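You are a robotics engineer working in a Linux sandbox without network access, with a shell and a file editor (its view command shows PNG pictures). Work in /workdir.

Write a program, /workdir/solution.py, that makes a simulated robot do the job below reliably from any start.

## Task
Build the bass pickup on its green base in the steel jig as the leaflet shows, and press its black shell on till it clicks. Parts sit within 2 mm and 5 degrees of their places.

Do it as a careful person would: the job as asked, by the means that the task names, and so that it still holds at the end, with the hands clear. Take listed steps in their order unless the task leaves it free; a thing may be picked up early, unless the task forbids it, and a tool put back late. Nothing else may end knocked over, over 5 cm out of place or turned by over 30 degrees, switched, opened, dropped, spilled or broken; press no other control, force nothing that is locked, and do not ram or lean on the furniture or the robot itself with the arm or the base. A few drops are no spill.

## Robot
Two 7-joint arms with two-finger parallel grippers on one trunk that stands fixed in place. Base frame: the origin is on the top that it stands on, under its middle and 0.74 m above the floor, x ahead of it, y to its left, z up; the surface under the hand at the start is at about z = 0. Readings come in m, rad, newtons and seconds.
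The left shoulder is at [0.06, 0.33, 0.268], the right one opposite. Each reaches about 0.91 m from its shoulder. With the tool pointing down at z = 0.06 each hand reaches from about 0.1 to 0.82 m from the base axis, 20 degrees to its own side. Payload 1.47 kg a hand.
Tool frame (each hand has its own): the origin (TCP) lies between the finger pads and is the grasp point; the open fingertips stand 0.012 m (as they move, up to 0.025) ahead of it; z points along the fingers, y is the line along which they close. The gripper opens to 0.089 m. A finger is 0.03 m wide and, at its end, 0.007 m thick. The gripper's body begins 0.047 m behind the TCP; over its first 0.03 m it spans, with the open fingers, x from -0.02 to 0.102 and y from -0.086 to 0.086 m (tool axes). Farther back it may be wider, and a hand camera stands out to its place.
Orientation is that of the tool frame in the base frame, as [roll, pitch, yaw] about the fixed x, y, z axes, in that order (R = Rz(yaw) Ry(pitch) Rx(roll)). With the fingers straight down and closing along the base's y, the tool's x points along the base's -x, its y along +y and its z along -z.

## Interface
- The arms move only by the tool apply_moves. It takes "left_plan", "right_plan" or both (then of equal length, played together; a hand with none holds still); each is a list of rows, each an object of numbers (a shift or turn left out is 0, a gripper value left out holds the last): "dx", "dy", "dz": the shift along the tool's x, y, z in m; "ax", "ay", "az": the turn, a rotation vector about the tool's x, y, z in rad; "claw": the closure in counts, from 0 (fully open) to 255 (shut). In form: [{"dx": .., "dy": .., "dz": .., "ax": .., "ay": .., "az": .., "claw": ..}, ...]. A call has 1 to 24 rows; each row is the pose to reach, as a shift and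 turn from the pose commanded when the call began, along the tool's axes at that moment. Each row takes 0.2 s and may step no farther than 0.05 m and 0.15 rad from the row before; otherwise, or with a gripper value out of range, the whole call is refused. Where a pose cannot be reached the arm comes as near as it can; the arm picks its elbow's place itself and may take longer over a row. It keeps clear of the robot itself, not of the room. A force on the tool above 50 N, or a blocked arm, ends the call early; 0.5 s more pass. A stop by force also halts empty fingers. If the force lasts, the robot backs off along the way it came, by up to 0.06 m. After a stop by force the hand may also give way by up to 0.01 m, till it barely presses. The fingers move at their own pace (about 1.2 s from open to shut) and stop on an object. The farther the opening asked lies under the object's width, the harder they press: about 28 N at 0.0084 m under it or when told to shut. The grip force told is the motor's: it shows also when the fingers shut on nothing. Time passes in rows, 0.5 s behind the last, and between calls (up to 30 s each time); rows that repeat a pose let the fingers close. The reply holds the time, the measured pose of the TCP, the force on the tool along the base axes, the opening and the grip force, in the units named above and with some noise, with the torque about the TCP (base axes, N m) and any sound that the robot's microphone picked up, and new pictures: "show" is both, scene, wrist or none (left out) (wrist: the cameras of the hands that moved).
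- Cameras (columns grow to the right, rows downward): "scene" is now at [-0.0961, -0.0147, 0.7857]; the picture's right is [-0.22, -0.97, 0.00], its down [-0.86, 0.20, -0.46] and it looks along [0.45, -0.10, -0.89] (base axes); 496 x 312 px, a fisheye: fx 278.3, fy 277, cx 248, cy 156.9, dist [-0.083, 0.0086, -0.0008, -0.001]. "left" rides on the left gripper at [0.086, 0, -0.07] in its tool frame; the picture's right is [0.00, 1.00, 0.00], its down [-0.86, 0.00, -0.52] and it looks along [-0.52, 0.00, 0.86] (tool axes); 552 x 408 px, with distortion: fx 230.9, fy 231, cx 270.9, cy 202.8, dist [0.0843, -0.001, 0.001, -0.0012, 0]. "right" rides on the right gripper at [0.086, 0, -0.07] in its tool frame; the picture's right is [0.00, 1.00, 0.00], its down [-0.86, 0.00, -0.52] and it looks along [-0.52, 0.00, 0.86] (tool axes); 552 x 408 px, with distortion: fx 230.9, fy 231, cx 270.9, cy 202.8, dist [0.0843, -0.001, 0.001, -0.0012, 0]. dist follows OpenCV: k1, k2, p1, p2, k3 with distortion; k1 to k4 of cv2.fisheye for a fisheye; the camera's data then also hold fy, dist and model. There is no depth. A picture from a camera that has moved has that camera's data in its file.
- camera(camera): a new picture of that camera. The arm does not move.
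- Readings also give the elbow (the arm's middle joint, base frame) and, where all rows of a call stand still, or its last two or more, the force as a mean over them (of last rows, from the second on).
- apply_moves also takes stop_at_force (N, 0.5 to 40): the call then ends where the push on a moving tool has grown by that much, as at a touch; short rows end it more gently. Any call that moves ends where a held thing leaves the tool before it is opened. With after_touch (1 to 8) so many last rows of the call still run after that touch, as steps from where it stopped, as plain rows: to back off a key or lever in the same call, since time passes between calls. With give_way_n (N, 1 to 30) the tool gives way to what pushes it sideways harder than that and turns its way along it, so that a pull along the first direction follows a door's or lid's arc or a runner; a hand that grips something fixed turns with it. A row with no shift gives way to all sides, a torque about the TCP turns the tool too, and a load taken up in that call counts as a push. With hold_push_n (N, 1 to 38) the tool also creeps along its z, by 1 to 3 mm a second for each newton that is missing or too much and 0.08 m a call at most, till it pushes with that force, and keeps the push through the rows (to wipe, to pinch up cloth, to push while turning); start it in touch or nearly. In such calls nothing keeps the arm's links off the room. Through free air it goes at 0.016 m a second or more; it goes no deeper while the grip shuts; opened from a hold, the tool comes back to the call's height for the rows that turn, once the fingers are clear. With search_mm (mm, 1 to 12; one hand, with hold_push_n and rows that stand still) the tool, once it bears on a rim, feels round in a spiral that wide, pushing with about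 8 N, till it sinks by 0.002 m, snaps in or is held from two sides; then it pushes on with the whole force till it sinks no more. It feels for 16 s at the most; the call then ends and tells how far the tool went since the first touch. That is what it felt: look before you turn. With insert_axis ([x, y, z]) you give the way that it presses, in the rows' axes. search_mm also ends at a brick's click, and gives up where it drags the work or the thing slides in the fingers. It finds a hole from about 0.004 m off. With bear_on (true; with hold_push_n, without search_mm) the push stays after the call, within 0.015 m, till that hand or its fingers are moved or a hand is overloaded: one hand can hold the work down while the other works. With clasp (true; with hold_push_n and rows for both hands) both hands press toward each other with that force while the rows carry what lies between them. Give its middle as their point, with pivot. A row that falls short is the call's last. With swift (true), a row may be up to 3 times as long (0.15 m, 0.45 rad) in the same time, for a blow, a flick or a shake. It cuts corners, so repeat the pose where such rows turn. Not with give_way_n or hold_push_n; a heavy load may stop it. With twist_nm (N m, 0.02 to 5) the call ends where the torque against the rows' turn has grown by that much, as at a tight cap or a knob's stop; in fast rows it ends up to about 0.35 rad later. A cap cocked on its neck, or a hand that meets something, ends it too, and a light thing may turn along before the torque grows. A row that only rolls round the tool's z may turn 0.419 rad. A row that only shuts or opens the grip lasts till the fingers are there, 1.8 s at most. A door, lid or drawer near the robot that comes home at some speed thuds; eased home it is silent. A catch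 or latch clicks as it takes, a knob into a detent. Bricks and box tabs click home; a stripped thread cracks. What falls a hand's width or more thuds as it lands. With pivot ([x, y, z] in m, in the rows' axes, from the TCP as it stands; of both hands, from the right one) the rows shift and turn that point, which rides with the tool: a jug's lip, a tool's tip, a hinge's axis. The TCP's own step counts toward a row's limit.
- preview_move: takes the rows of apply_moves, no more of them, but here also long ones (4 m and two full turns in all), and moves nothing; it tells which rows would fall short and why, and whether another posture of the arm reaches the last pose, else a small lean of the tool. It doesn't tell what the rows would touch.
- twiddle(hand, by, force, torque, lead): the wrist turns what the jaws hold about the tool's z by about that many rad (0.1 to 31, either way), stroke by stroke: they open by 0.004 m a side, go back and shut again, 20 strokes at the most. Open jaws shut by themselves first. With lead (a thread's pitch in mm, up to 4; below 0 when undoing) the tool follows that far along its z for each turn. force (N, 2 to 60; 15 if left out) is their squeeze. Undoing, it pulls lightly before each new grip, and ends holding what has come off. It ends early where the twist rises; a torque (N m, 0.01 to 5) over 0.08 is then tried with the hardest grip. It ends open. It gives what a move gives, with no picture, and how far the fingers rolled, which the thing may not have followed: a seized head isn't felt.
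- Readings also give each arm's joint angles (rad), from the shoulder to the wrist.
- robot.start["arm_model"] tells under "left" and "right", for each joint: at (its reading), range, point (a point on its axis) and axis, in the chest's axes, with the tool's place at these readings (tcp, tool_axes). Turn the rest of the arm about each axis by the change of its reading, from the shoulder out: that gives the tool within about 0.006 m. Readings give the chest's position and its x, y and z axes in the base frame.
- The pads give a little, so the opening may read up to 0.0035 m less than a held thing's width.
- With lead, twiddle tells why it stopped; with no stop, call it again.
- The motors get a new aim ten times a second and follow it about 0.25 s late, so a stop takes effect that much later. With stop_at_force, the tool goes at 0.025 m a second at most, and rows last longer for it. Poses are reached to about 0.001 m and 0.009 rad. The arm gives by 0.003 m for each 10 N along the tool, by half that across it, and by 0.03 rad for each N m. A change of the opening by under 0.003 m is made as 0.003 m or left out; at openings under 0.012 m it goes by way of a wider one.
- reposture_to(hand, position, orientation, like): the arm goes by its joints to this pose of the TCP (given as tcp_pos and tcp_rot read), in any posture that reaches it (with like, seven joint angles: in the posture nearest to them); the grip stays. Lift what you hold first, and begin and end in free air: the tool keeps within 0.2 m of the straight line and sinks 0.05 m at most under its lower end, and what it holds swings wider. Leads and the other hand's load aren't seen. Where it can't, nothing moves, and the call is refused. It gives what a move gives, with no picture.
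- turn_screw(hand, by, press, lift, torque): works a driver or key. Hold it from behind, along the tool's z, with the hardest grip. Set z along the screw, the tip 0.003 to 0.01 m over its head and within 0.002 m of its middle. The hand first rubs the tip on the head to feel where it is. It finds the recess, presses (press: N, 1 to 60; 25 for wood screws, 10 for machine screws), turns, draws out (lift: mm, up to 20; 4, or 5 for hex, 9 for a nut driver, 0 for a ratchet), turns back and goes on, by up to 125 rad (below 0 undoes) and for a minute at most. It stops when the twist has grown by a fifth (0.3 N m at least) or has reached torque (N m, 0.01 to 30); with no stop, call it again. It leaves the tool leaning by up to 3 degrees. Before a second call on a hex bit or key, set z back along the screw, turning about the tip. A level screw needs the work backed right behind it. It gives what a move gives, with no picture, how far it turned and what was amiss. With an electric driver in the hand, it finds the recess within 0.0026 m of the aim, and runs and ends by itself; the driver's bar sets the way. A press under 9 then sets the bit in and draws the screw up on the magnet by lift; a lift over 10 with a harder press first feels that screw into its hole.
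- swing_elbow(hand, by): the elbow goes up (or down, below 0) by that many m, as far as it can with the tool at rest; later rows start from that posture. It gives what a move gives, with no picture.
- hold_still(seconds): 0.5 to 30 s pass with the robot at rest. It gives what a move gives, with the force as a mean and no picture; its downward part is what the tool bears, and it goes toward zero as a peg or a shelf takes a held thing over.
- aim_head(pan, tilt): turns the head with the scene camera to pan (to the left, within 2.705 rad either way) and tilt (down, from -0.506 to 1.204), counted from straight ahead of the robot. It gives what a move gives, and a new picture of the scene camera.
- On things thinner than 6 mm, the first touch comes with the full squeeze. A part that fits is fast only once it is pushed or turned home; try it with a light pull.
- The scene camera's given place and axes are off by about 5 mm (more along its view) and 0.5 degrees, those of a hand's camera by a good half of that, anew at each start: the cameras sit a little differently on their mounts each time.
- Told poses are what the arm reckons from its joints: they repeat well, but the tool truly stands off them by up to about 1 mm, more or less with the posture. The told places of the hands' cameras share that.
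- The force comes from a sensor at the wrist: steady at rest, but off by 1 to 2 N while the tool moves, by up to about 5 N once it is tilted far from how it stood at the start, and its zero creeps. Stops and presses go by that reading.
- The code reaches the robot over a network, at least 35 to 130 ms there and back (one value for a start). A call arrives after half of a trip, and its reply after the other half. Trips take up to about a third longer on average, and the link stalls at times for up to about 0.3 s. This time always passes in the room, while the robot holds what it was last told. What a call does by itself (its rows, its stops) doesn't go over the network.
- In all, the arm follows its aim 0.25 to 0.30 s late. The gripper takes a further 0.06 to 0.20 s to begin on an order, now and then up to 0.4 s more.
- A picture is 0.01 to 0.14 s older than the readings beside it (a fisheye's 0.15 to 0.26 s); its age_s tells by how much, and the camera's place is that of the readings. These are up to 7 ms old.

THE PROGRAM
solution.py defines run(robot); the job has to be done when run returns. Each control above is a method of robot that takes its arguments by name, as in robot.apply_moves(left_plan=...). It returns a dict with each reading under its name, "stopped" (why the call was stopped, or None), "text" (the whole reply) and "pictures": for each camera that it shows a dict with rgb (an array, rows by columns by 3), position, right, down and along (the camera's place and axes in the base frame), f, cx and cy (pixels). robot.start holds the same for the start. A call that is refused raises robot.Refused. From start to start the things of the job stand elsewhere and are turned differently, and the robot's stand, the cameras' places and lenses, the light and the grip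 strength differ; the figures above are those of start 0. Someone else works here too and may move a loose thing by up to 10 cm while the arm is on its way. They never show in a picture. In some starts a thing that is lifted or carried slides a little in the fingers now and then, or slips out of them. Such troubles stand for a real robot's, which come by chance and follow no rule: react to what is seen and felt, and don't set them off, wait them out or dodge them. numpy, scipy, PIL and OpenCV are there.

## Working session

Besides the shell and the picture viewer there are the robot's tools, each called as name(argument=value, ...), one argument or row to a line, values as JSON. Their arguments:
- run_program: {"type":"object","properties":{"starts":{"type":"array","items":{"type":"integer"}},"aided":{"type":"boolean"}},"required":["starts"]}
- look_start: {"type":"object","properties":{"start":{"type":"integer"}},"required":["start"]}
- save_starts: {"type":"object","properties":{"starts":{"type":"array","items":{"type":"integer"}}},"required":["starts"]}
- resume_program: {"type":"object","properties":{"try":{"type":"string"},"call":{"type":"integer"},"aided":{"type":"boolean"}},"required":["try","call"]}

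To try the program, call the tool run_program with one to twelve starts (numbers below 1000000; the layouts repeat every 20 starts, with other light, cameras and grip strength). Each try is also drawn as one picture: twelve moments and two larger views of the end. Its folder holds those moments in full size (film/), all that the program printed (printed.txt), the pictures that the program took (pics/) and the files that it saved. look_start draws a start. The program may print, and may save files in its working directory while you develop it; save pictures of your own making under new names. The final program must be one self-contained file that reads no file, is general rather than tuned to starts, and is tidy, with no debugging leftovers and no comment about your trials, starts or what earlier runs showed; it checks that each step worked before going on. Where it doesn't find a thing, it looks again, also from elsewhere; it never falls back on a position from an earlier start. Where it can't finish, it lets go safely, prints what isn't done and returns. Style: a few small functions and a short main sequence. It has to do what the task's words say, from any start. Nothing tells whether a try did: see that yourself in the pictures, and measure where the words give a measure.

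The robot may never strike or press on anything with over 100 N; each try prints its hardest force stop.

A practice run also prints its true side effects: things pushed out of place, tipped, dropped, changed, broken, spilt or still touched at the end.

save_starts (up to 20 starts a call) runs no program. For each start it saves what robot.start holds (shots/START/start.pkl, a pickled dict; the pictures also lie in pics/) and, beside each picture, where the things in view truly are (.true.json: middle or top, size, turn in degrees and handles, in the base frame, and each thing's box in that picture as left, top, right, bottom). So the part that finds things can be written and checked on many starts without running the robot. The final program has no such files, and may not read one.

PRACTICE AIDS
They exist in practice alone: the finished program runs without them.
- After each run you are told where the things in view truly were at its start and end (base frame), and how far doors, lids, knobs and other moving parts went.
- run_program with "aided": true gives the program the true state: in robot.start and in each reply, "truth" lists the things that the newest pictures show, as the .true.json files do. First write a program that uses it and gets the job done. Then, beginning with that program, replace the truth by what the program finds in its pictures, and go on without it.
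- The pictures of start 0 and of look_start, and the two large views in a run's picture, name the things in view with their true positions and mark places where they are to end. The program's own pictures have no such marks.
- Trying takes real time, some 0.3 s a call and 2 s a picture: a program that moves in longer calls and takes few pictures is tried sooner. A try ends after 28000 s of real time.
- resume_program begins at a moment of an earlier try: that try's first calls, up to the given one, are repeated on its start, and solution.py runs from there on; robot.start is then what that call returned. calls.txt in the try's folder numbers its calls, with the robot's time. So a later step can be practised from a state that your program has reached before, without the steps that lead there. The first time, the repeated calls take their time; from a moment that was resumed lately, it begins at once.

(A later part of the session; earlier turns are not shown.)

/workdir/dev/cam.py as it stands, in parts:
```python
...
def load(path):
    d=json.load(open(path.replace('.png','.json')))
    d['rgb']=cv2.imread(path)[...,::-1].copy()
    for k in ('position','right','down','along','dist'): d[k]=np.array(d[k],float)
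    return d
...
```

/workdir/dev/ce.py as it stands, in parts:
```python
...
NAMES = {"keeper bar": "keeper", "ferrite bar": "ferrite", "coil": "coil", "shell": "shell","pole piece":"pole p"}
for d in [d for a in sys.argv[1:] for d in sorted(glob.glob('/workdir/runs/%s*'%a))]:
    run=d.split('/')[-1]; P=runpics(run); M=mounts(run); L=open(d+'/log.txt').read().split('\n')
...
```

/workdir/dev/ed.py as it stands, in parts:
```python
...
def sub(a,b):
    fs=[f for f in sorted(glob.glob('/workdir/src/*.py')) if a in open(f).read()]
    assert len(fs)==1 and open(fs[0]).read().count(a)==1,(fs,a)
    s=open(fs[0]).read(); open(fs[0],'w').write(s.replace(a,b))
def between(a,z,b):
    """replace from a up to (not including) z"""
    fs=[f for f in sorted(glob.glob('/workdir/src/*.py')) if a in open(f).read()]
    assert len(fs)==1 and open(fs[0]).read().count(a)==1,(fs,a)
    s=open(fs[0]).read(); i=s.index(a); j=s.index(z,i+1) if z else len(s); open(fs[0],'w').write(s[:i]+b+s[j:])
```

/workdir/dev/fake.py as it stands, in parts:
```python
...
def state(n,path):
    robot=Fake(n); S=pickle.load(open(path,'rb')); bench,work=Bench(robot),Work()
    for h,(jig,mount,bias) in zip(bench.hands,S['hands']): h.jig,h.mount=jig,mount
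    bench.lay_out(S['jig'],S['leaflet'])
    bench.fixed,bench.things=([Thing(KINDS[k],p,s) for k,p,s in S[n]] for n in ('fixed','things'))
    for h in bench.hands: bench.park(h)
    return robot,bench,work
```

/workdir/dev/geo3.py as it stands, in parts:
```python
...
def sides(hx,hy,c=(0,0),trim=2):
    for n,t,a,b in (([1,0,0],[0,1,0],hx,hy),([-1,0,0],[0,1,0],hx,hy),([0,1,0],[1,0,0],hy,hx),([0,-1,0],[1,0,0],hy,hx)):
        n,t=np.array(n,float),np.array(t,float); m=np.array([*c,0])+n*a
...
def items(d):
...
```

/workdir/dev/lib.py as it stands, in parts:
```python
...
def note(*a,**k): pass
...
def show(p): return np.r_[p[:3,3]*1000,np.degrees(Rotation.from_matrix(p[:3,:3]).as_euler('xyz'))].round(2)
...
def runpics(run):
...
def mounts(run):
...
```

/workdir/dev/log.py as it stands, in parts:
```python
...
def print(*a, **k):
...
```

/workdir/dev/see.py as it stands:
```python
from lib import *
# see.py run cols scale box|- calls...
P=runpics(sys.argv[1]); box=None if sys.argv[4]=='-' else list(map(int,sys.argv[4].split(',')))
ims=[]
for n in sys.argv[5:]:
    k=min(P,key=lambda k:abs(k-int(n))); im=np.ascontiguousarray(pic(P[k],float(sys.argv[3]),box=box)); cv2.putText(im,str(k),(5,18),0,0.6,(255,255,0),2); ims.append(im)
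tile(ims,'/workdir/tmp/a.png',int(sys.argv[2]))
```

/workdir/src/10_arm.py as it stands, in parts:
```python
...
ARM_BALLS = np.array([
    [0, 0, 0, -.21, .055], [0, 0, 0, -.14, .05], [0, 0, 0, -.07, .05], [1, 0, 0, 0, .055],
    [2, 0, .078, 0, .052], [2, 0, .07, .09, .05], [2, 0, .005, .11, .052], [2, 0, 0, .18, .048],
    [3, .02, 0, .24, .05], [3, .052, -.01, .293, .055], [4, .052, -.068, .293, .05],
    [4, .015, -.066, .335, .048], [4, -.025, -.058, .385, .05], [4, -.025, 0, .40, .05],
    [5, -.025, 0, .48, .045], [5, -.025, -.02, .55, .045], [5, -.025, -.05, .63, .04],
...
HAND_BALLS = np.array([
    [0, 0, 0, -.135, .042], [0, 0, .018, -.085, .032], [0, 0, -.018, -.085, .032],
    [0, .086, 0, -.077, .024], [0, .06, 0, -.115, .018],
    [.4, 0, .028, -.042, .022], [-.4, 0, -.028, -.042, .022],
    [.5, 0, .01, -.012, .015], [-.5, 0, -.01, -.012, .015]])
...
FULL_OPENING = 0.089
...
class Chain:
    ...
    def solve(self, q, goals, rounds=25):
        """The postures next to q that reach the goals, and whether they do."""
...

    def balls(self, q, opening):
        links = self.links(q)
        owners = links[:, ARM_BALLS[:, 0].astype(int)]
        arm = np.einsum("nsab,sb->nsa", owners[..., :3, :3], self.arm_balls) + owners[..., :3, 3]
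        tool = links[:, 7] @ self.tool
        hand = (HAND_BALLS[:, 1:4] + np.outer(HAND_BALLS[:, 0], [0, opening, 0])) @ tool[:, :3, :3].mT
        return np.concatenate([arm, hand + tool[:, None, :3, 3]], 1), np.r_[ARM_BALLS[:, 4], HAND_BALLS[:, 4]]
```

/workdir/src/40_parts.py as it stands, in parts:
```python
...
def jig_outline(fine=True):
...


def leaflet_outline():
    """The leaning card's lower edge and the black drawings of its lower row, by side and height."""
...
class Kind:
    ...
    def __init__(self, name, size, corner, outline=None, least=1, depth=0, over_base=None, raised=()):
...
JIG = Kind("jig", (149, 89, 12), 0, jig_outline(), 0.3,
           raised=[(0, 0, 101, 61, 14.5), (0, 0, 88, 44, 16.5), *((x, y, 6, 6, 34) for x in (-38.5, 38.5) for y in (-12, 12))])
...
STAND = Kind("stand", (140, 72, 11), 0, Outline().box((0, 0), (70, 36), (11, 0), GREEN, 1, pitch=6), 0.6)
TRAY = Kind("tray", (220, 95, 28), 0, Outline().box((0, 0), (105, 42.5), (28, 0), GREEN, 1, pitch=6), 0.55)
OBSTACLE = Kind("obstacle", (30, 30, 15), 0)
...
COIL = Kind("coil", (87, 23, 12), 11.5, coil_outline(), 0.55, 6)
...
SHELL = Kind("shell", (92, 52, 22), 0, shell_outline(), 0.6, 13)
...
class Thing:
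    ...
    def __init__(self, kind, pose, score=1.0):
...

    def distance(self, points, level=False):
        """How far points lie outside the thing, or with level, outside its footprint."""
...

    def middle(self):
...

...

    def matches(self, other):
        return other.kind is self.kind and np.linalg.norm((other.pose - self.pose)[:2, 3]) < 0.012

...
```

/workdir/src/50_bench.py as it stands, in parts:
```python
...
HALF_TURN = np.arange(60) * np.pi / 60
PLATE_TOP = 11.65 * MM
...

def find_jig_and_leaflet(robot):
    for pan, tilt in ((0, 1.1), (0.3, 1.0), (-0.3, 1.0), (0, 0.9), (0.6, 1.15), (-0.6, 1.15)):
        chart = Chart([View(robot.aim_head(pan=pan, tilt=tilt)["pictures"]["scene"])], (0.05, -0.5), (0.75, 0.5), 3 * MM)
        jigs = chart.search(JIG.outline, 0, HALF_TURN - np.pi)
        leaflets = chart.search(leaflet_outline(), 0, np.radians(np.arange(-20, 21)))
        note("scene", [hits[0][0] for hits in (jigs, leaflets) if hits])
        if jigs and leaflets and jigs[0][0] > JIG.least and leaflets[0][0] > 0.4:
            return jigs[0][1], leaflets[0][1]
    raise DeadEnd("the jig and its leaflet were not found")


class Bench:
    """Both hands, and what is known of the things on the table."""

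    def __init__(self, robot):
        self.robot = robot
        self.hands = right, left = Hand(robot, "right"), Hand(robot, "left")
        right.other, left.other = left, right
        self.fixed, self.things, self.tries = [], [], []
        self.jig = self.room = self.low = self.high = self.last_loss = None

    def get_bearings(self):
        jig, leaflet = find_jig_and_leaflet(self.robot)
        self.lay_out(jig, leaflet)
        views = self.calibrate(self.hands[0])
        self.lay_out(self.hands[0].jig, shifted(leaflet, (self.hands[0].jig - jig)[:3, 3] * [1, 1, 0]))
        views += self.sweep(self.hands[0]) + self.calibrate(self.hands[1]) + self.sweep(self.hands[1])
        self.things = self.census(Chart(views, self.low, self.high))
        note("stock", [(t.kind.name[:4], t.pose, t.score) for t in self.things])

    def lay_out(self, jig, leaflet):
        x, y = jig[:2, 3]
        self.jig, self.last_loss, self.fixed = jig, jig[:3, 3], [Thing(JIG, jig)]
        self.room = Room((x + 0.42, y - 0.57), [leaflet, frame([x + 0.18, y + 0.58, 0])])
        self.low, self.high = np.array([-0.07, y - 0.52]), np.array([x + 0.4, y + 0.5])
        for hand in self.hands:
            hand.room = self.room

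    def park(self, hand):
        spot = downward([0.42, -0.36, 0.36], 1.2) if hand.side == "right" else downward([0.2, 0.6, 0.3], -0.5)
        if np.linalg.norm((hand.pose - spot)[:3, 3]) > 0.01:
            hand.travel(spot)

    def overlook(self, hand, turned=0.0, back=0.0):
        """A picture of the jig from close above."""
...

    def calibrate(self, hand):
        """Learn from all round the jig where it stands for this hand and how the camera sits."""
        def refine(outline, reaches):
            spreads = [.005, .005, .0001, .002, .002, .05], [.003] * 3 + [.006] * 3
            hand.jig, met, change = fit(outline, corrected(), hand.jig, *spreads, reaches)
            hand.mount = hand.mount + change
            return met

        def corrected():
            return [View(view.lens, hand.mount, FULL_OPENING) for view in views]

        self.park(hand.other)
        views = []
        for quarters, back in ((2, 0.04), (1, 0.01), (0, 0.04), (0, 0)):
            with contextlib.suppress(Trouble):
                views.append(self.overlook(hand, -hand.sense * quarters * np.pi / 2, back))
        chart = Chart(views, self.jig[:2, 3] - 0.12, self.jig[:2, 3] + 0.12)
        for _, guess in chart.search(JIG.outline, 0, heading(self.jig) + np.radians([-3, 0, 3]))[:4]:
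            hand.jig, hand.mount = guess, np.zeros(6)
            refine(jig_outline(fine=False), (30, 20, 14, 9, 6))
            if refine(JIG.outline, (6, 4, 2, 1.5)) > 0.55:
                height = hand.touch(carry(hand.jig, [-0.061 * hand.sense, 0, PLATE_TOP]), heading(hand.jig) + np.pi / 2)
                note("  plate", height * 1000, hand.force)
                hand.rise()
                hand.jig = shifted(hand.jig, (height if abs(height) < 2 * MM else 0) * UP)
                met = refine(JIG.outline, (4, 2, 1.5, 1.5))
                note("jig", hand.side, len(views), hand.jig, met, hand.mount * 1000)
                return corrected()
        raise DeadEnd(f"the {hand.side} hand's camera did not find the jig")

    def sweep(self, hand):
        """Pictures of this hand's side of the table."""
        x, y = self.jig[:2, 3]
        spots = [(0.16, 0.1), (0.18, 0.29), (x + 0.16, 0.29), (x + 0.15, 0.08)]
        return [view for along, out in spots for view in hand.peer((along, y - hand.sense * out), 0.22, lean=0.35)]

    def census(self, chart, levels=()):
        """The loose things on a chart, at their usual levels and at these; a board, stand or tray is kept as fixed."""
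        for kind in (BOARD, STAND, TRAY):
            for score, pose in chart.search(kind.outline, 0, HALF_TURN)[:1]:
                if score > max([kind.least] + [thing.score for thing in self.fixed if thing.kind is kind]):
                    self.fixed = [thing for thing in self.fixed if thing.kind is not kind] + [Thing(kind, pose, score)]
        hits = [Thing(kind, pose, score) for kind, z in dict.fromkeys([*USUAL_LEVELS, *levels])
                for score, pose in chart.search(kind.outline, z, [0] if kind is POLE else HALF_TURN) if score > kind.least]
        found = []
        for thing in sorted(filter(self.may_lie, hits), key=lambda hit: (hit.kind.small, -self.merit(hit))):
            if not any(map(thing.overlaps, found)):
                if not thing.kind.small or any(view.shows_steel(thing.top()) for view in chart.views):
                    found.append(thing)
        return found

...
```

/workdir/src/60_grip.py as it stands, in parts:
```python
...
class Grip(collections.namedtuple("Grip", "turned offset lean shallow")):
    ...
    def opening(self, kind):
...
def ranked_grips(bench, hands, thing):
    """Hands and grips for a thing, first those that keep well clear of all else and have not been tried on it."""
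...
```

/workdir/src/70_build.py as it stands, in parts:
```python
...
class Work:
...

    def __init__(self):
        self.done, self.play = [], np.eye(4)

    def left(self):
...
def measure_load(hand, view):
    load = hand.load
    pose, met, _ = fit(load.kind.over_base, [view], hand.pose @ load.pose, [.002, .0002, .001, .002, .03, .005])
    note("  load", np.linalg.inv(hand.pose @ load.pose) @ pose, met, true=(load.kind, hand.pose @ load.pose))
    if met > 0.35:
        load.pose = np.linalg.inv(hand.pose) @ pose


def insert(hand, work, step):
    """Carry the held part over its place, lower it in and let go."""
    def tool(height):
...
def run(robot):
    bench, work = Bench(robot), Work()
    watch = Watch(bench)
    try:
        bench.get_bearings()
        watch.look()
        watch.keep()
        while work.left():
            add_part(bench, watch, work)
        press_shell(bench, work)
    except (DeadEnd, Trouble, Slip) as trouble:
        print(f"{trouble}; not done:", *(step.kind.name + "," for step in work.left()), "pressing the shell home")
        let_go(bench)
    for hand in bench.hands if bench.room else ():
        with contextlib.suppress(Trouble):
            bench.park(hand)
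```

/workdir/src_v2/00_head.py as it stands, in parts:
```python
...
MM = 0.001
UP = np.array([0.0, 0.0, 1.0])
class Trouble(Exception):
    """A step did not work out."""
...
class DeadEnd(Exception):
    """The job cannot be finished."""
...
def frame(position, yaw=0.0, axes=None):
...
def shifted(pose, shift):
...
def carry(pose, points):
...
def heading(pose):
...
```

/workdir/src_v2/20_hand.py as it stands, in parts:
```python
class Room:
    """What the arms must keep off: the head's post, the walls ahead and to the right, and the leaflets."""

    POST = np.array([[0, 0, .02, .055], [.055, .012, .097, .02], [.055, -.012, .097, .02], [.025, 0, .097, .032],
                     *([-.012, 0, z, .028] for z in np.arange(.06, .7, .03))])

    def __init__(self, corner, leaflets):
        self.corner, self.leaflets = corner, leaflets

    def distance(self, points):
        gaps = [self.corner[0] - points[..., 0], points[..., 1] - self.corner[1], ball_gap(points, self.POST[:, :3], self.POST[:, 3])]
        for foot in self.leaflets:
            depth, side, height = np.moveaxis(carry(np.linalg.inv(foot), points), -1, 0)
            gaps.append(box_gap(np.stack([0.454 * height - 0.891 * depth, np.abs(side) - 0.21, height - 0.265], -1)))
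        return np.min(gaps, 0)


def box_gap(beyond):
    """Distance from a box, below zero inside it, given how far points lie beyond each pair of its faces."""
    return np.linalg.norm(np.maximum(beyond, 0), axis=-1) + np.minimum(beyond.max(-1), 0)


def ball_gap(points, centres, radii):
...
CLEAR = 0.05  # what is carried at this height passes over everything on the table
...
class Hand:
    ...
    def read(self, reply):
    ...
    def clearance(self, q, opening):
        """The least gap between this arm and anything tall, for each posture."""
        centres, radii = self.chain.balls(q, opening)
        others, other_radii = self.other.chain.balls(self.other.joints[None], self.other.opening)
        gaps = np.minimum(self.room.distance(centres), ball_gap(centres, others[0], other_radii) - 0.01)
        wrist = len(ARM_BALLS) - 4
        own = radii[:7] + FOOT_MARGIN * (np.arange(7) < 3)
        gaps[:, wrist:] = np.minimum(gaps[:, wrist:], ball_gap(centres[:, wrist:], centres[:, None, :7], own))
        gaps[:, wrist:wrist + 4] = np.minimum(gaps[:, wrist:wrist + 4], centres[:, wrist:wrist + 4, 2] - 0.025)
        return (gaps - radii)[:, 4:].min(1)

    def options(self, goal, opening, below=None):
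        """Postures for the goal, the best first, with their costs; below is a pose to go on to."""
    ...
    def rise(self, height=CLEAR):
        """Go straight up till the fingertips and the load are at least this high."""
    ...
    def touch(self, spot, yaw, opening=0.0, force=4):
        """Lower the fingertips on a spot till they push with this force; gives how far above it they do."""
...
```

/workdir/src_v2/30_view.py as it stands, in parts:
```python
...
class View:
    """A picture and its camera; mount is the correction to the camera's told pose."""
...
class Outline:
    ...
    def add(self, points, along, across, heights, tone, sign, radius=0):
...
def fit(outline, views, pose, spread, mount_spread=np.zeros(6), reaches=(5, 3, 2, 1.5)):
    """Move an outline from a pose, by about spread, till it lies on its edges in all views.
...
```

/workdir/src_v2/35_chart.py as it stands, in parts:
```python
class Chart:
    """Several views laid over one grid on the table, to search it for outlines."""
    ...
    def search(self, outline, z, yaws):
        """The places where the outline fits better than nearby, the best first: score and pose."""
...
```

```bash
cd /workdir/dev; cat > gaps.py <<'E'
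from fake import *
seen=set()
for d in sorted(glob.glob('/workdir/runs/03[01]_*'))+sorted(glob.glob('/workdir/runs/029*')):
    n=int(d.split('start')[1])%20; F=sorted(glob.glob(d+'/state_*.pkl'),key=lambda f:int(f.split('_')[-1][:-4]))
    if n in seen or not F: continue
    seen.add(n); robot,bench,work=state(n,F[0]); out=[]
    for t in bench.things:
        if bench.room.distance(t.middle())>0.16: continue
        for hand,grip in itertools.islice(ranked_grips(bench,bench.hands,t),1):
            pose=grip.pose(t); q,c,g=hand.options(shifted(pose,CLEAR*UP),grip.opening(t.kind),pose)
            low=hand.chain.solve(q[:1],pose,8)[0]; cen,rad=hand.chain.balls(np.r_[q[:1],low],grip.opening(t.kind)); rg=(bench.room.distance(cen)-rad)[:,4:].min()
            if rg<0.03: out.append('%s%s d%.0f gap%.0f (t%.0f o%.0f l%.1f)'%(t.kind.name[:4],(t.pose[:2,3]*1000).round().astype(int),bench.room.distance(t.middle())*1000,rg*1000,np.degrees(grip.turned),grip.offset*1000,grip.lean))
    print(n,*out,flush=True)
E
python gaps.py
```

```text
1
2
3 coil[  98 -151] d126 gap27 (t180 o-30 l0.0) pole[ 527 -184] d39 gap4 (t255 o5 l0.0)
4 coil[132   4] d78 gap2 (t0 o0 l0.0)
5 coil[102 -47] d58 gap5 (t0 o-30 l0.0)
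8 coil[135  -3] d81 gap3 (t0 o0 l0.0)
12
13 shel[399  37] d63 gap23 (t180 o0 l0.0)
15 shel[117  -9] d63 gap-4 (t180 o32 l-0.2)
19
0 pole[109   0] d54 gap6 (t0 o0 l0.0)
6
7
9
11
14
17 coil[ 517 -214] d40 gap8 (t0 o-30 l0.0)
18 pole[106 -47] d61 gap15 (t330 o0 l0.0) pole[ 490 -181] d28 gap27 (t150 o9 l0.0)
10 shel[164  30] d112 gap20 (t0 o0 l0.0)
16 shel[461  -1] d57 gap17 (t180 o0 l0.0) pole[477 -72] d44 gap21 (t285 o0 l0.0)
```

```bash
cd /workdir/dev; cat > sc.py <<'E'
from lib import *
seen=set()
for d in sorted(glob.glob('/workdir/runs/0[23][0-9]_*'))[::-1]:
    n=int(d.split('start')[1])
    if n in seen: continue
    try: P=runpics(d.split('/')[-1]); S=pickle.load(open(sorted(glob.glob(d+'/state_*.pkl'))[0],'rb'))
    except Exception as e: continue
    if 1 not in P or P[1]['cam']!='scene': continue
    seen.add(n)
    for k in [k for k in P if k<7 and P[k]['cam']=='scene']:
        chart=Chart([View(P[k])],(0.05,-0.5),(0.75,0.5),3*MM)
        J=chart.search(JIG.outline,0,HALF_TURN-np.pi); L=chart.search(leaflet_outline(),0,np.radians(np.arange(-20,21)))
        far=lambda H:next((s for s,p in H if np.linalg.norm((p-H[0][1])[:2,3])>.03),0)
        print(n,k,'jig %.2f %.2f'%(J[0][0],far(J)),((J[0][1]-S['jig'])[:2,3]*1000).round(),'leaf %.2f %.2f'%(L[0][0],far(L)),show(L[0][1])[[0,1,5]].round(),((L[0][1]-S['jig'])[:2,3]*1000).round(),flush=True)
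E
python sc.py; python see.py 031_start27 3 1.1 - 1 2 5
```

```text
38 1 jig 0.44 0.16 [-4.  2.] leaf 0.59 0.32 [515.  37.  -1.] [224.  47.]
37 1 jig 0.45 0.16 [5. 4.] leaf 0.58 0.33 [488.  40.   0.] [197.   1.]
34 1 jig 0.45 0.15 [-10.  12.] leaf 0.57 0.29 [515.  70.  -1.] [224.  30.]
33 1 jig 0.46 0.19 [ 0. -4.] leaf 0.60 0.33 [470. -23.   5.] [228. -13.]
31 1 jig 0.45 0.22 [11.  3.] leaf 0.56 0.31 [533. -68.   2.] [242. -57.]
29 1 jig 0.45 0.19 [ 6. -9.] leaf 0.56 0.33 [524.  13.  -1.] [234.  72.]
27 1 jig 0.37 0.23 [-1.  7.] leaf 0.36 0.28 [521. -29.   2.] [230. -20.]
27 2 jig 0.40 0.21 [-1.  4.] leaf 0.38 0.31 [521. -26.   2.] [230. -17.]
27 3 jig 0.27 0.22 [-1.  4.] leaf 0.28 0.25 [524. -26.   2.] [233. -17.]
27 4 jig 0.34 0.22 [-1.  7.] leaf 0.35 0.29 [524. -23.   2.] [233. -14.]
27 5 jig 0.42 0.20 [-4.  1.] leaf 0.43 0.29 [518. -26.   1.] [227. -17.]
26 1 jig 0.46 0.21 [6. 5.] leaf 0.58 0.32 [512. -35.  -6.] [222. -25.]
20 1 jig 0.46 0.16 [ 4. -4.] leaf 0.61 0.33 [479. -14.  -2.] [238. -55.]
39 1 jig 0.48 0.19 [13. -1.] leaf 0.64 0.36 [449. -38.   0.] [259. -28.]
35 1 jig 0.46 0.16 [8. 8.] leaf 0.60 0.32 [476.  46.  -6.] [236.  56.]
32 1 jig 0.46 0.17 [ 5. -2.] leaf 0.54 0.31 [542. -56.   2.] [251. -95.]
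28 1 jig 0.46 0.16 [-6. -3.] leaf 0.57 0.31 [518.  97.   4.] [228.  57.]
25 1 jig 0.48 0.16 [0. 9.] leaf 0.61 0.33 [476.  22.   1.] [234. -18.]
24 1 jig 0.45 0.15 [2. 8.] leaf 0.57 0.32 [530. -62.   2.] [239.  -1.]
23 1 jig 0.48 0.19 [13. -5.] leaf 0.59 0.32 [485.  64.  -4.] [244.  73.]
22 1 jig 0.47 0.17 [-11.   6.] leaf 0.58 0.31 [500.  31.  -2.] [208.  -9.]
21 1 jig 0.41 0.17 [ 3. -1.] leaf 0.56 0.30 [530. 127.   0.] [240.  38.]
9 1 jig 0.44 0.19 [ 5. 11.] leaf 0.53 0.33 [527.  31.  -3.] [236.  92.]
6 1 jig 0.44 0.16 [-5. 17.] leaf 0.56 0.30 [494. -20.  -5.] [202. -10.]
4 1 jig 0.44 0.15 [5. 4.] leaf 0.56 0.31 [533. -65.   2.] [242.  -5.]
16 1 jig 0.45 0.15 [-11.  13.] leaf 0.49 0.29 [509. -14.   3.] [217. -53.]
14 1 jig 0.44 0.15 [9. 0.] leaf 0.57 0.30 [536.  55.  -1.] [246.  15.]
10 1 jig 0.45 0.16 [18. -3.] leaf 0.56 0.31 [527.  97.  -9.] [237.  57.]
8 1 jig 0.45 0.16 [-4.  6.] leaf 0.55 0.28 [521. 106.   3.] [230.  66.]
5 1 jig 0.48 0.19 [9. 3.] leaf 0.62 0.34 [485.  19.   2.] [243. -21.]
12 1 jig 0.43 0.15 [-1.  5.] leaf 0.54 0.30 [530. -47.   1.] [239. -85.]
7 1 jig 0.45 0.21 [3. 7.] leaf 0.57 0.31 [524. -23.   2.] [234. -14.]
11 1 jig 0.45 0.22 [ 1. 11.] leaf 0.58 0.30 [518. -59.   2.] [226. -49.]
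```

View /workdir/tmp/a.png

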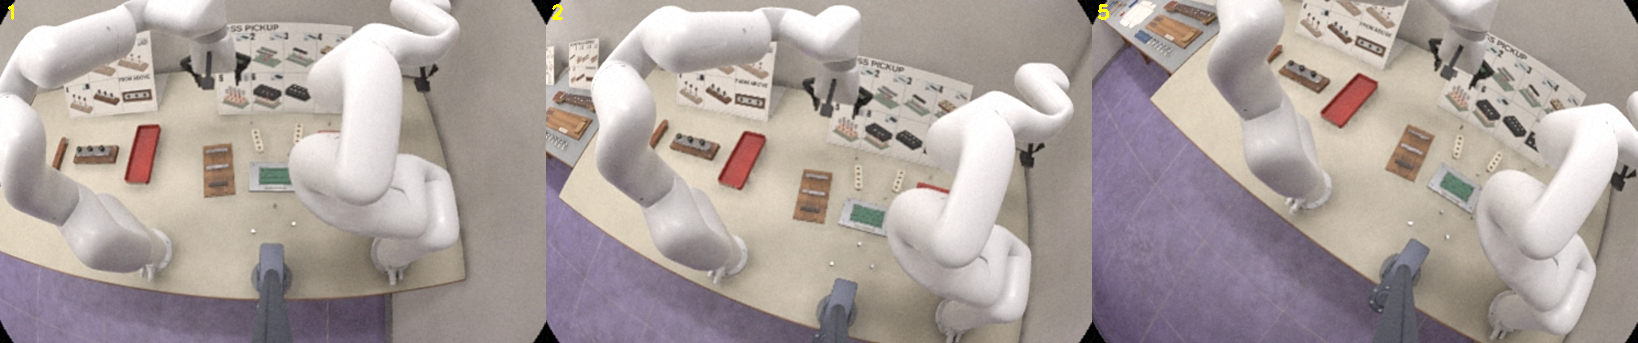

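```bash
cd /workdir/dev; sed -i "s#for d in \[d for a in sys.argv\[1:\] for d in sorted(glob.glob('/workdir/runs/%s\*'%a))\]:#for d in [d for a in sys.argv[1:] for d in sorted(glob.glob('/workdir/runs/%s*'%a)) if glob.glob(d+'/state_*')]:#" ce.py; python ce.py 031 | cut -c1-260; for s in 27 29; do grep -B1 -A3 'no longer at' ../runs/031_start$s/log.txt | grep -v REFUSED | cut -c1-200; done
```

```text
031_start20 14 [('board', 0.76), ('stand', 0.9), ('tray', 0.64)] false [] missed []
031_start26 14 [('board', 0.86), ('stand', 0.94)] false [] missed []
031_start27 13 [('board', 0.76), ('stand', 0.88)] false [] missed [('pole piece', [0.484, 0.067, 0.008])]
031_start29 12 [('board', 0.81), ('stand', 0.82)] false [('pole piece', array([263., 381.,   0.]), 0.5)] missed [('pole piece', [0.427, -0.094, 0.008]), ('pole piece', [0.415, -0.039, 0.008]), ('pole piece', [0.537, -0.236, 0.008])]
031_start31 15 [('board', 0.83), ('stand', 0.95)] false [('lying pole piece', array([263., 393.,   0.]), 0.46)] missed []
031_start33 14 [('board', 0.84), ('stand', 0.95), ('tray', 0.57)] false [] missed []
031_start34 14 [('board', 0.9), ('stand', 0.94), ('tray', 0.77)] false [] missed []
031_start37 14 [('board', 0.8), ('stand', 0.9), ('tray', 0.75)] false [] missed []
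031_start38 14 [('board', 0.78), ('stand', 0.94)] false [] missed []
491 round ((lyin <265.5 391.6 0.0|0.0 0.0 84.0> 0.57))
493 !! the lying pole piece is no longer at [0.266 0.392 0.   ]
495 round ()
498 round ()
499 round ()
486 STEP 11 pole piece
491 !! the pole piece is no longer at [0.263 0.381 0.   ]
493 round ()
497 pick pole piece right <295.5 -198.6 0.0|0.0 0.0 0.0> 0.80 135.00 0 0 0
502   fit <296.3 -198.6 -0.2|-0.0 0.0 -0.0> 0.66 1 TRUE [0.7 -1.4 0.2] yaw -34 tilt 0
--
525 STEP 12 pole piece
528 !! the pole piece is no longer at [0.336 0.012 0.   ]
530 round ()
532 round ()
534 round ((shel <172.5 -234.1 0.0|0.0 0.0 36.0> 0.83))
```

```bash
cd /workdir/dev; cat ed.py; python - <<'E'
import glob,collections,numpy as np
R=collections.defaultdict(list)
for f in sorted(glob.glob('/workdir/runs/0[23][0-9]_*/log.txt')):
    if int(f.split('/')[-2][:3])<26: continue
    kind=None
    for l in open(f):
        w=l.split()
        if len(w)>3 and w[1]=='STEP': kind=w[3]
        if len(w)>3 and w[1]=='load': R[kind].append((float(l.split('> ')[1].split()[0]),f.split('/')[-2],w[0]))
for k,v in R.items(): print(k,len(v),np.percentile([x[0] for x in v],[5,25,50]).round(2),sorted(v)[:6])
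E
cat > tr.py <<'E'
from lib import *
for d in [d for a in sys.argv[1:] for d in sorted(glob.glob('/workdir/runs/%s*'%a)) if glob.glob(d+'/state_*')]:
    run=d.split('/')[-1]; P=runpics(run); M=mounts(run); L=open(d+'/log.txt').read().split('\n')
    n0=int([l for l in L if ' stock ' in l][0].split()[0]); S=pickle.load(open(sorted(glob.glob(d+'/state_*'))[0],'rb')); x,y=S['jig'][:2,3]
    use=[k for k in P if k<=n0 and P[k]['cam']!='scene']; V=[View(P[k],M[P[k]['cam']],0.089) for k in use]
    T=[t for k in P for t in P[k]['truth'] if 'tray' in t['name']][0]
    H=Chart(V,(0,y-.3),(x+.35,y+.5)).search(TRAY.outline,0,HALF_TURN)
    far=next((s for s,p in H if np.linalg.norm((p-H[0][1])[:2,3])>.1),0)
    p,met,_=fit(leaflet_outline(),V,S['leaflet'],[.006,.006,.0001,.001,.001,.02],reaches=(12,8,5,3))
    print(run,'tray %.2f %.2f'%(H[0][0],far),show(H[0][1])[[0,1,5]].round(),T['centre'],T['yaw'],'| leaf %.2f'%met,(show(p)-show(S['leaflet']))[[0,1,5]].round(1),flush=True)
E
python tr.py 030 031
```

```text
import glob
def sub(a,b):
    fs=[f for f in sorted(glob.glob('/workdir/src/*.py')) if a in open(f).read()]
    assert len(fs)==1 and open(fs[0]).read().count(a)==1,(fs,a)
    s=open(fs[0]).read(); open(fs[0],'w').write(s.replace(a,b))
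def between(a,z,b):
    """replace from a up to (not including) z"""
    fs=[f for f in sorted(glob.glob('/workdir/src/*.py')) if a in open(f).read()]
    assert len(fs)==1 and open(fs[0]).read().count(a)==1,(fs,a)
    s=open(fs[0]).read(); i=s.index(a); j=s.index(z,i+1) if z else len(s); open(fs[0],'w').write(s[:i]+b+s[j:])
keeper 58 [0.5  0.53 0.6 ] [(0.26, '030_start39', '164'), (0.45, '031_start37', '107'), (0.5, '027_start4', '205'), (0.5, '030_start32', '140'), (0.51, '029_start6', '172'), (0.51, '029_start6', '203')]
coil 45 [0.73 0.84 0.95] [(0.12, '031_start37', '261'), (0.63, '030_start35', '233'), (0.73, '031_start29', '192'), (0.74, '030_start39', '437'), (0.75, '030_start32', '376'), (0.76, '030_start35', '264')]
pole 188 [0.28 0.45 0.55] [(0.12, '031_start27', '405'), (0.14, '030_start24', '337'), (0.15, '030_start32', '563'), (0.19, '031_start27', '374'), (0.19, '031_start37', '486'), (0.21, '030_start35', '457')]
ferrite 22 [0.24 0.43 0.48] [(0.08, '030_start39', '343'), (0.24, '029_start16', '217'), (0.3, '030_start28', '184'), (0.35, '030_start23', '169'), (0.36, '031_start29', '147'), (0.43, '030_start21', '211')]
shell 38 [0.68 0.81 0.9 ] [(0.33, '030_start39', '766'), (0.65, '031_start29', '602'), (0.68, '031_start27', '548'), (0.73, '029_start16', '760'), (0.78, '029_start6', '751'), (0.8, '031_start20', '516')]
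030_start21 tray 0.78 0.34 [368. 511.   0.] [0.366, 0.51, 0.014] -90.0 | leaf 0.42 [ 1.3  1.8 -0.1]
030_start22 tray 0.77 0.34 [364. 463.   0.] [0.366, 0.46, 0.014] -90.0 | leaf 0.26 [-1.8 -2.7 -0.1]
030_start23 tray 0.62 0.32 [318. 411.   0.] [0.316, 0.41, 0.014] -90.0 | leaf 0.23 [-3.   0.1 -1. ]
030_start24 tray 0.47 0.33 [366. 364.   0.] [0.366, 0.36, 0.014] -90.0 | leaf 0.31 [-0.9  2.9 -0.9]
030_start25 tray 0.53 0.33 [318. 460.   0.] [0.316, 0.46, 0.014] -90.0 | leaf 0.26 [-4.4  1.9 -0.1]
030_start28 tray 0.73 0.35 [366. 460.   0.] [0.366, 0.46, 0.014] -90.0 | leaf 0.36 [ 0.2  1.3 -0.9]
030_start32 tray 0.75 0.31 [366. 461.   0.] [0.366, 0.46, 0.014] -90.0 | leaf 0.18 [-4.1  5.2 -0. ]
030_start33 tray 0.55 0.33 [318. 412.   0.] [0.316, 0.41, 0.014] -90.0 | leaf 0.30 [-0.8  3.  -0.4]
030_start35 tray 0.61 0.33 [318. 410.   0.] [0.316, 0.41, 0.014] -90.0 | leaf 0.26 [-1.2  3.5 -0.2]
030_start39 tray 0.44 0.29 [270. 419.   0.] [0.266, 0.41, 0.014] -90.0 | leaf 0.19 [ 0.7 -1.1 -1.4]
031_start20 tray 0.63 0.31 [318. 460.   0.] [0.316, 0.46, 0.014] -90.0 | leaf 0.31 [-0.2 -0.7 -0.5]
031_start26 tray 0.50 0.31 [368. 410.   0.] [0.366, 0.41, 0.014] -90.0 | leaf 0.31 [-1.9  2.2 -0.6]
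031_start27 tray 0.47 0.36 [366. 412.   0.] [0.366, 0.41, 0.014] -90.0 | leaf 0.28 [1.3 0.9 0.5]
031_start29 tray 0.42 0.36 [368. 362.   0.] [0.366, 0.36, 0.014] -90.0 | leaf 0.27 [ 5.6 -1.1 -1.4]
031_start31 tray 0.50 0.34 [364. 411.   0.] [0.366, 0.41, 0.014] -90.0 | leaf 0.36 [-2.4  3.7  0.3]
031_start33 tray 0.55 0.33 [316. 412.   0.] [0.316, 0.41, 0.014] -90.0 | leaf 0.28 [-1.3  2.8 -0.2]
031_start34 tray 0.76 0.30 [368. 462.   0.] [0.366, 0.46, 0.014] -90.0 | leaf 0.34 [0.4 1.3 0.2]
031_start37 tray 0.74 0.30 [366. 461.   0.] [0.366, 0.46, 0.014] -90.0 | leaf 0.21 [-4.8  2.9  0.2]
031_start38 tray 0.48 0.39 [366. 410.   0.] [0.366, 0.41, 0.014] -90.0 | leaf 0.25 [ 2.8 -2.  -0.3]
```

```bash
cd /workdir/dev; rm -rf ../src_v3; cp -r ../src ../src_v3; python - <<'E'
from ed import *
# the load counts toward the clearance
sub('''    def balls(self, q, opening):
        links = self.links(q)
''','''    def balls(self, q, opening, load=None):
        """Centres and radii of balls that cover the arm, the hand and its load."""
        links = self.links(q)
''')
between('''        hand = (HAND_BALLS[:, 1:4] + np.outer''','''class Room''','''        hand = HAND_BALLS[:, 1:] + np.outer(HAND_BALLS[:, 0], [0, opening, 0, 0])
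        hand = np.r_[hand, load.balls()] if load else hand
        centres = np.concatenate([arm, hand[:, :3] @ tool[:, :3, :3].mT + tool[:, None, :3, 3]], 1)
        return centres, np.r_[ARM_BALLS[:, 4], hand[:, 3]]


''')
sub("centres, radii = self.chain.balls(q, opening)\n","centres, radii = self.chain.balls(q, opening, self.load)\n")
sub('''    def matches(self, other):''','''    def balls(self):
        centres = np.array(list(itertools.product(np.linspace(-.4, .4, 5), (-.25, .25), [.5]))) * self.kind.size
        return np.c_[carry(self.pose, centres), np.full(10, np.linalg.norm(self.kind.size * [.1, .25, .5]))]

    def matches(self, other):''')
between('''    def distance(self, points):
        gaps = [self.corner''','''def box_gap''','''    def distance(self, points):
        """How far points are from all this; the leaflets slide at a touch, so they get a margin that grows with height."""
        gaps = [self.corner[0] - points[..., 0], points[..., 1] - self.corner[1], ball_gap(points, self.POST[:, :3], self.POST[:, 3])]
        for foot in self.leaflets:
            depth, side, height = np.moveaxis(carry(np.linalg.inv(foot), points), -1, 0)
            beyond = np.stack([0.454 * height - 0.891 * depth, np.abs(side) - 0.21, height - 0.265], -1)
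            gaps.append(box_gap(beyond) - np.clip(0.15 * height, 0, 0.016))
        return np.min(gaps, 0)


''')
# first look
between('''def find_jig_and_leaflet(robot):''','''class Bench''','')
between('''        self.jig = self.room = self.low = self.high = self.last_loss = None
''','''        self.lay_out(jig, leaflet)
''','''        self.jig = self.low = self.high = self.last_loss = None
        self.room = right.room = left.room = Room()

    def find_jig_and_leaflet(self):
        """Look with the head's camera; if that fails, move the arms out of its way and look again."""
        for pan, tilt in ((0, 1.1), (0, 1.1), (0.3, 1.0), (-0.3, 1.0), (0, 0.9), (0.6, 1.15), (-0.6, 1.15)):
            view = View(self.robot.aim_head(pan=pan, tilt=tilt)["pictures"]["scene"])
            chart = Chart([view], (0.05, -0.5), (0.75, 0.5), 3 * MM)
            jigs = chart.search(JIG.outline, 0, HALF_TURN - np.pi)
            leaflets = chart.search(leaflet_outline(), 0, np.radians(np.arange(-20, 21)))
            note("scene", [hits[0][0] for hits in (jigs, leaflets) if hits])
            if jigs and leaflets and jigs[0][0] > JIG.least and leaflets[0][0] > 0.42:
                return jigs[0][1], leaflets[0][1]
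            for hand in self.hands:
                with contextlib.suppress(Trouble):
                    hand.rise(0.28)
                    self.park(hand)
        raise DeadEnd("the jig and its leaflet were not found")

    def get_bearings(self):
        jig, leaflet = self.find_jig_and_leaflet()
''')
between('''        self.room = Room((x + 0.42''','''    def park(''','''        self.room.corner, self.room.leaflets = (x + 0.42, y - 0.57), [leaflet, frame([x + 0.18, y + 0.58, 0])]
        self.low, self.high = np.array([-0.07, y - 0.52]), np.array([x + 0.4, y + 0.5])

''')
sub('''    def __init__(self, corner, leaflets):
        self.corner, self.leaflets = corner, leaflets
''','''    def __init__(self):
        self.corner, self.leaflets = (0.6, -0.52), []
''')
sub("for hand in bench.hands if bench.room else ():","for hand in bench.hands:")
# calibration
between('''    def calibrate(self, hand):''','''    def sweep(''','''    def circle(self, hand, turned):
        """Pictures of the jig from three sides."""
        views = []
        for quarters, back in ((2, 0.04), (1, 0.01), (0, 0.04), (0, 0)):
            with contextlib.suppress(Trouble):
                views.append(self.overlook(hand, turned - hand.sense * quarters * np.pi / 2, back))
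        return views

    def calibrate(self, hand):
        """Learn from all round the jig where it stands for this hand and how the camera sits."""
        self.park(hand.other)
        for turned in (0, 0.3, -0.3):
            views = self.circle(hand, turned)
            chart = Chart(views, self.jig[:2, 3] - 0.12, self.jig[:2, 3] + 0.12)
            guesses = chart.search(JIG.outline, 0, heading(self.jig) + np.radians([-3, 0, 3]))[:4]
            fits = [fit_jig(views, guess, np.zeros(6), rough=True) for _, guess in guesses]
            met, jig, mount = max(fits, key=lambda result: result[0], default=(0, None, None))
            if met > 0.42:
                height = hand.touch(carry(jig, [-0.061 * hand.sense, 0, PLATE_TOP]), heading(jig) + np.pi / 2)
                note("  plate", height * 1000, hand.force)
                hand.rise()
                _, hand.jig, hand.mount = fit_jig(views, shifted(jig, height * (abs(height) < 2 * MM) * UP), mount)
                note("jig", hand.side, len(views), hand.jig, _, hand.mount * 1000)
                return [View(view.lens, hand.mount, FULL_OPENING) for view in views]
        raise DeadEnd(f"the {hand.side} hand's camera did not find the jig")

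''')
sub('''class Bench:''','''def fit_jig(views, jig, mount, rough=False):
    """From a guess at the jig's pose and the camera's mount: how well the views can be met, and both as they are then."""
    stages = [(jig_outline(fine=False), (30, 20, 14, 9, 6)), (JIG.outline, (6, 4, 2, 1.5))] if rough else [(JIG.outline, (4, 2, 1.5, 1.5))]
    for outline, reaches in stages:
        corrected = [View(view.lens, mount, FULL_OPENING) for view in views]
        jig, met, change = fit(outline, corrected, jig, [.005, .005, .0001, .002, .002, .05], [.003] * 3 + [.006] * 3, reaches)
        mount = mount + change
    return met, jig, mount


class Bench:''')
sub('''                if score > max([kind.least] + [thing.score for thing in self.fixed if thing.kind is kind]):''',
    '''                if score > kind.least + 0.15 * any(thing.kind is kind for thing in self.fixed):''')
sub("GREEN, 1, pitch=6), 0.55)","GREEN, 1, pitch=6), 0.4)")
sub('''        load.pose = np.linalg.inv(hand.pose) @ pose
''','''        load.pose = np.linalg.inv(hand.pose) @ pose
    elif met < 0.2 and load.kind in (COIL, SHELL):
        raise Trouble(f"the {load.kind.name} has shifted in the fingers")
''')
E
python gaps.py; grep -n 'find_jig_and_leaflet\|\.room' *.py | cut -c1-120
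```

```text
1
2
3 coil[  98 -151] d126 gap27 (t180 o-30 l0.0) pole[ 527 -184] d39 gap4 (t255 o5 l0.0)
4 coil[132   4] d78 gap2 (t0 o0 l0.0)
5 coil[102 -47] d58 gap5 (t0 o-30 l0.0)
8 coil[135  -3] d81 gap3 (t0 o0 l0.0)
12
13 shel[399  37] d63 gap23 (t180 o0 l0.0)
15 shel[117  -9] d63 gap-4 (t180 o32 l-0.2)
19
0 pole[109   0] d54 gap6 (t0 o0 l0.0)
6
7
9
11
14
17 coil[ 517 -214] d40 gap8 (t0 o-30 l0.0)
18 pole[106 -47] d61 gap15 (t330 o0 l0.0) pole[ 490 -181] d28 gap27 (t150 o9 l0.0)
10 shel[164  30] d112 gap20 (t0 o0 l0.0)
16 shel[461  -1] d57 gap17 (t180 o0 l0.0) pole[477 -72] d44 gap21 (t285 o0 l0.0)
ex10.py:2:    h=Hand(robot,'left'); h.other=Hand(robot,'right'); h.other.other=h; h.room=Room(-0.53,[])
ex3.py:4:    L.room=R.room=Room(-0.53,[frame([0.475,-0.015,0],np.radians(-3))])
ex4.py:5:    L.room=R.room=Room(-0.53,[frame([0.475,-0.015,0],np.radians(-3))])
ex5.py:5:    L.room=R.room=Room(-0.53,[frame([0.475,-0.015,0],np.radians(-3))])
ex6.py:4:    L.room=R.room=Room(-0.53,[frame([0.475,-0.015,0],np.radians(-3))])
ex7.py:5:    L.room=R.room=Room(-0.53,[frame([0.475,-0.015,0],np.radians(-3))])
ex8.py:3:    h=Hand(robot,'right'); h.other=Hand(robot,'left'); h.room=Room(-0.53,[])
ex9.py:13:    L.room=R.room=Room(jy-0.57,[frame([jx+0.15,jy+y,0]) for y in (-0.1,0.3,0.6)])
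ex9.py:20:    L.room=R.room=Room(jy-0.57,[frame([*lf['centre'][:2],0],np.radians(lf['yaw']+90))@frame([-0.0965,0,0]),fra
gaps.py:8:        if bench.room.distance(t.middle())>0.16: continue
gaps.py:11:            low=hand.chain.solve(q[:1],pose,8)[0]; cen,rad=hand.chain.balls(np.r_[q[:1],low],grip.opening(t.k
gaps.py:12:            if rg<0.03: out.append('%s%s d%.0f gap%.0f (t%.0f o%.0f l%.1f)'%(t.kind.name[:4],(t.pose[:2,3]*10
log.py:18:                     leaflet=bench.room.leaflets[0], done=[STEPS.index(s) for s in work.done], play=work.play)
t2.py:4:print(bench.room.wall)
t2.py:9:    g=c[...,1]-bench.room.wall-rad; LOG.append((g.min(),np.unravel_index(g.argmin(),g.shape)[1],h.clearance(q,h.
t3.py:5:print((c[:,0]+r).max(),(c[:,0]+r).argmax(),(c[:,1]-r).min(),(c[:,1]-r).argmin(),c[22:],R.clearance(np.array([[0.Traceback (most recent call last):
  File "<stdin>", line 9, in <module>
  File "/workdir/dev/ed.py", line 10, in between
    s=open(fs[0]).read(); i=s.index(a); j=s.index(z,i+1) if z else len(s); open(fs[0],'w').write(s[:i]+b+s[j:])
                                          ~~~~~~~^^^^^^^
ValueError: substring not found
```

```bash
cd /workdir/dev; tail -12 ../src/10_arm.py; python - <<'E'
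from ed import *
between('''        hand = (HAND_BALLS[:, 1:4] + np.outer''',None,'''        hand = HAND_BALLS[:, 1:] + np.outer(HAND_BALLS[:, 0], [0, opening, 0, 0])
        hand = np.r_[hand, load.balls()] if load else hand
        centres = np.concatenate([arm, hand[:, :3] @ tool[:, :3, :3].mT + tool[:, None, :3, 3]], 1)
        return centres, np.r_[ARM_BALLS[:, 4], hand[:, 3]]


''')
sub("centres, radii = self.chain.balls(q, opening)\n","centres, radii = self.chain.balls(q, opening, self.load)\n")
sub('''    def matches(self, other):''','''    def balls(self):
        centres = np.array(list(itertools.product(np.linspace(-.4, .4, 5), (-.25, .25), [.5]))) * self.kind.size
        return np.c_[carry(self.pose, centres), np.full(10, np.linalg.norm(self.kind.size * [.1, .25, .5]))]

    def matches(self, other):''')
between('''    def distance(self, points):
        gaps = [self.corner''','''def box_gap''','''    def distance(self, points):
        """How far points are from all this; the leaflets slide at a touch, so they get a margin that grows with height."""
        gaps = [self.corner[0] - points[..., 0], points[..., 1] - self.corner[1], ball_gap(points, self.POST[:, :3], self.POST[:, 3])]
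        for foot in self.leaflets:
            depth, side, height = np.moveaxis(carry(np.linalg.inv(foot), points), -1, 0)
            beyond = np.stack([0.454 * height - 0.891 * depth, np.abs(side) - 0.21, height - 0.265], -1)
            gaps.append(box_gap(beyond) - np.clip(0.15 * height, 0, 0.016))
        return np.min(gaps, 0)


''')
# first look
between('''def find_jig_and_leaflet(robot):''','''class Bench''','')
between('''        self.jig = self.room = self.low = self.high = self.last_loss = None
''','''        self.lay_out(jig, leaflet)
''','''        self.jig = self.low = self.high = self.last_loss = None
        self.room = right.room = left.room = Room()

    def find_jig_and_leaflet(self):
        """Look with the head's camera; if that fails, move the arms out of its way and look again."""
        for pan, tilt in ((0, 1.1), (0, 1.1), (0.3, 1.0), (-0.3, 1.0), (0, 0.9), (0.6, 1.15), (-0.6, 1.15)):
            view = View(self.robot.aim_head(pan=pan, tilt=tilt)["pictures"]["scene"])
            chart = Chart([view], (0.05, -0.5), (0.75, 0.5), 3 * MM)
            jigs = chart.search(JIG.outline, 0, HALF_TURN - np.pi)
            leaflets = chart.search(leaflet_outline(), 0, np.radians(np.arange(-20, 21)))
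            note("scene", [hits[0][0] for hits in (jigs, leaflets) if hits])
            if jigs and leaflets and jigs[0][0] > JIG.least and leaflets[0][0] > 0.42:
                return jigs[0][1], leaflets[0][1]
            for hand in self.hands:
                with contextlib.suppress(Trouble):
                    hand.rise(0.28)
                    self.park(hand)
        raise DeadEnd("the jig and its leaflet were not found")

    def get_bearings(self):
        jig, leaflet = self.find_jig_and_leaflet()
''')
between('''        self.room = Room((x + 0.42''','''    def park(''','''        self.room.corner, self.room.leaflets = (x + 0.42, y - 0.57), [leaflet, frame([x + 0.18, y + 0.58, 0])]
        self.low, self.high = np.array([-0.07, y - 0.52]), np.array([x + 0.4, y + 0.5])

''')
sub('''    def __init__(self, corner, leaflets):
        self.corner, self.leaflets = corner, leaflets
''','''    def __init__(self):
        self.corner, self.leaflets = (0.6, -0.52), []
''')
sub("for hand in bench.hands if bench.room else ():","for hand in bench.hands:")
# calibration
between('''    def calibrate(self, hand):''','''    def sweep(''','''    def circle(self, hand, turned):
        """Pictures of the jig from three sides."""
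        views = []
        for quarters, back in ((2, 0.04), (1, 0.01), (0, 0.04), (0, 0)):
            with contextlib.suppress(Trouble):
                views.append(self.overlook(hand, turned - hand.sense * quarters * np.pi / 2, back))
        return views

    def calibrate(self, hand):
        """Learn from all round the jig where it stands for this hand and how the camera sits."""
        self.park(hand.other)
        for turned in (0, 0.3, -0.3):
            views = self.circle(hand, turned)
            chart = Chart(views, self.jig[:2, 3] - 0.12, self.jig[:2, 3] + 0.12)
            guesses = chart.search(JIG.outline, 0, heading(self.jig) + np.radians([-3, 0, 3]))[:4]
            fits = [fit_jig(views, guess, np.zeros(6), rough=True) for _, guess in guesses]
            met, jig, mount = max(fits, key=lambda result: result[0], default=(0, None, None))
            if met > 0.42:
                height = hand.touch(carry(jig, [-0.061 * hand.sense, 0, PLATE_TOP]), heading(jig) + np.pi / 2)
                note("  plate", height * 1000, hand.force)
                hand.rise()
                _, hand.jig, hand.mount = fit_jig(views, shifted(jig, height * (abs(height) < 2 * MM) * UP), mount)
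                note("jig", hand.side, len(views), hand.jig, _, hand.mount * 1000)
                return [View(view.lens, hand.mount, FULL_OPENING) for view in views]
        raise DeadEnd(f"the {hand.side} hand's camera did not find the jig")

''')
sub('''class Bench:''','''def fit_jig(views, jig, mount, rough=False):
    """From a guess at the jig's pose and the camera's mount: how well the views can be met, and both as they are then."""
    stages = [(jig_outline(fine=False), (30, 20, 14, 9, 6)), (JIG.outline, (6, 4, 2, 1.5))] if rough else [(JIG.outline, (4, 2, 1.5, 1.5))]
    for outline, reaches in stages:
        corrected = [View(view.lens, mount, FULL_OPENING) for view in views]
        jig, met, change = fit(outline, corrected, jig, [.005, .005, .0001, .002, .002, .05], [.003] * 3 + [.006] * 3, reaches)
        mount = mount + change
    return met, jig, mount


class Bench:''')
sub('''                if score > max([kind.least] + [thing.score for thing in self.fixed if thing.kind is kind]):''',
    '''                if score > kind.least + 0.15 * any(thing.kind is kind for thing in self.fixed):''')
sub("GREEN, 1, pitch=6), 0.55)","GREEN, 1, pitch=6), 0.4)")
sub('''        load.pose = np.linalg.inv(hand.pose) @ pose
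''','''        load.pose = np.linalg.inv(hand.pose) @ pose
    elif met < 0.2 and load.kind in (COIL, SHELL):
        raise Trouble(f"the {load.kind.name} has shifted in the fingers")
''')
E
python gaps.py
```

```text
        return np.minimum(q - self.limits[:, 0], self.limits[:, 1] - q).min(-1)

    def balls(self, q, opening, load=None):
        """Centres and radii of balls that cover the arm, the hand and its load."""
        links = self.links(q)
        owners = links[:, ARM_BALLS[:, 0].astype(int)]
        arm = np.einsum("nsab,sb->nsa", owners[..., :3, :3], self.arm_balls) + owners[..., :3, 3]
        tool = links[:, 7] @ self.tool
        hand = (HAND_BALLS[:, 1:4] + np.outer(HAND_BALLS[:, 0], [0, opening, 0])) @ tool[:, :3, :3].mT
        return np.concatenate([arm, hand + tool[:, None, :3, 3]], 1), np.r_[ARM_BALLS[:, 4], HAND_BALLS[:, 4]]


1
2
3 coil[  98 -151] d126 gap27 (t180 o-30 l0.0) pole[ 527 -184] d37 gap10 (t270 o0 l-0.3)
4 coil[132   4] d78 gap2 (t0 o0 l0.0)
5 coil[102 -47] d58 gap5 (t0 o-30 l0.0)
8 coil[135  -3] d81 gap3 (t0 o0 l0.0)
12
13 shel[399  37] d62 gap12 (t180 o0 l0.0)
15 shel[117  -9] d63 gap-4 (t180 o32 l-0.2)
19
0 pole[109   0] d54 gap6 (t0 o0 l0.0)
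6
7
9
11
14
17 coil[ 517 -214] d39 gap-3 (t0 o-30 l0.0)
18 pole[106 -47] d61 gap15 (t330 o0 l0.0) pole[ 490 -181] d26 gap23 (t180 o0 l0.0)
10 shel[164  30] d112 gap20 (t0 o0 l0.0) pole[ 513 -177] d62 gap14 (t240 o0 l0.0)
16 shel[461  -1] d55 gap6 (t180 o0 l0.0) pole[477 -72] d43 gap10 (t285 o0 l0.0)
```

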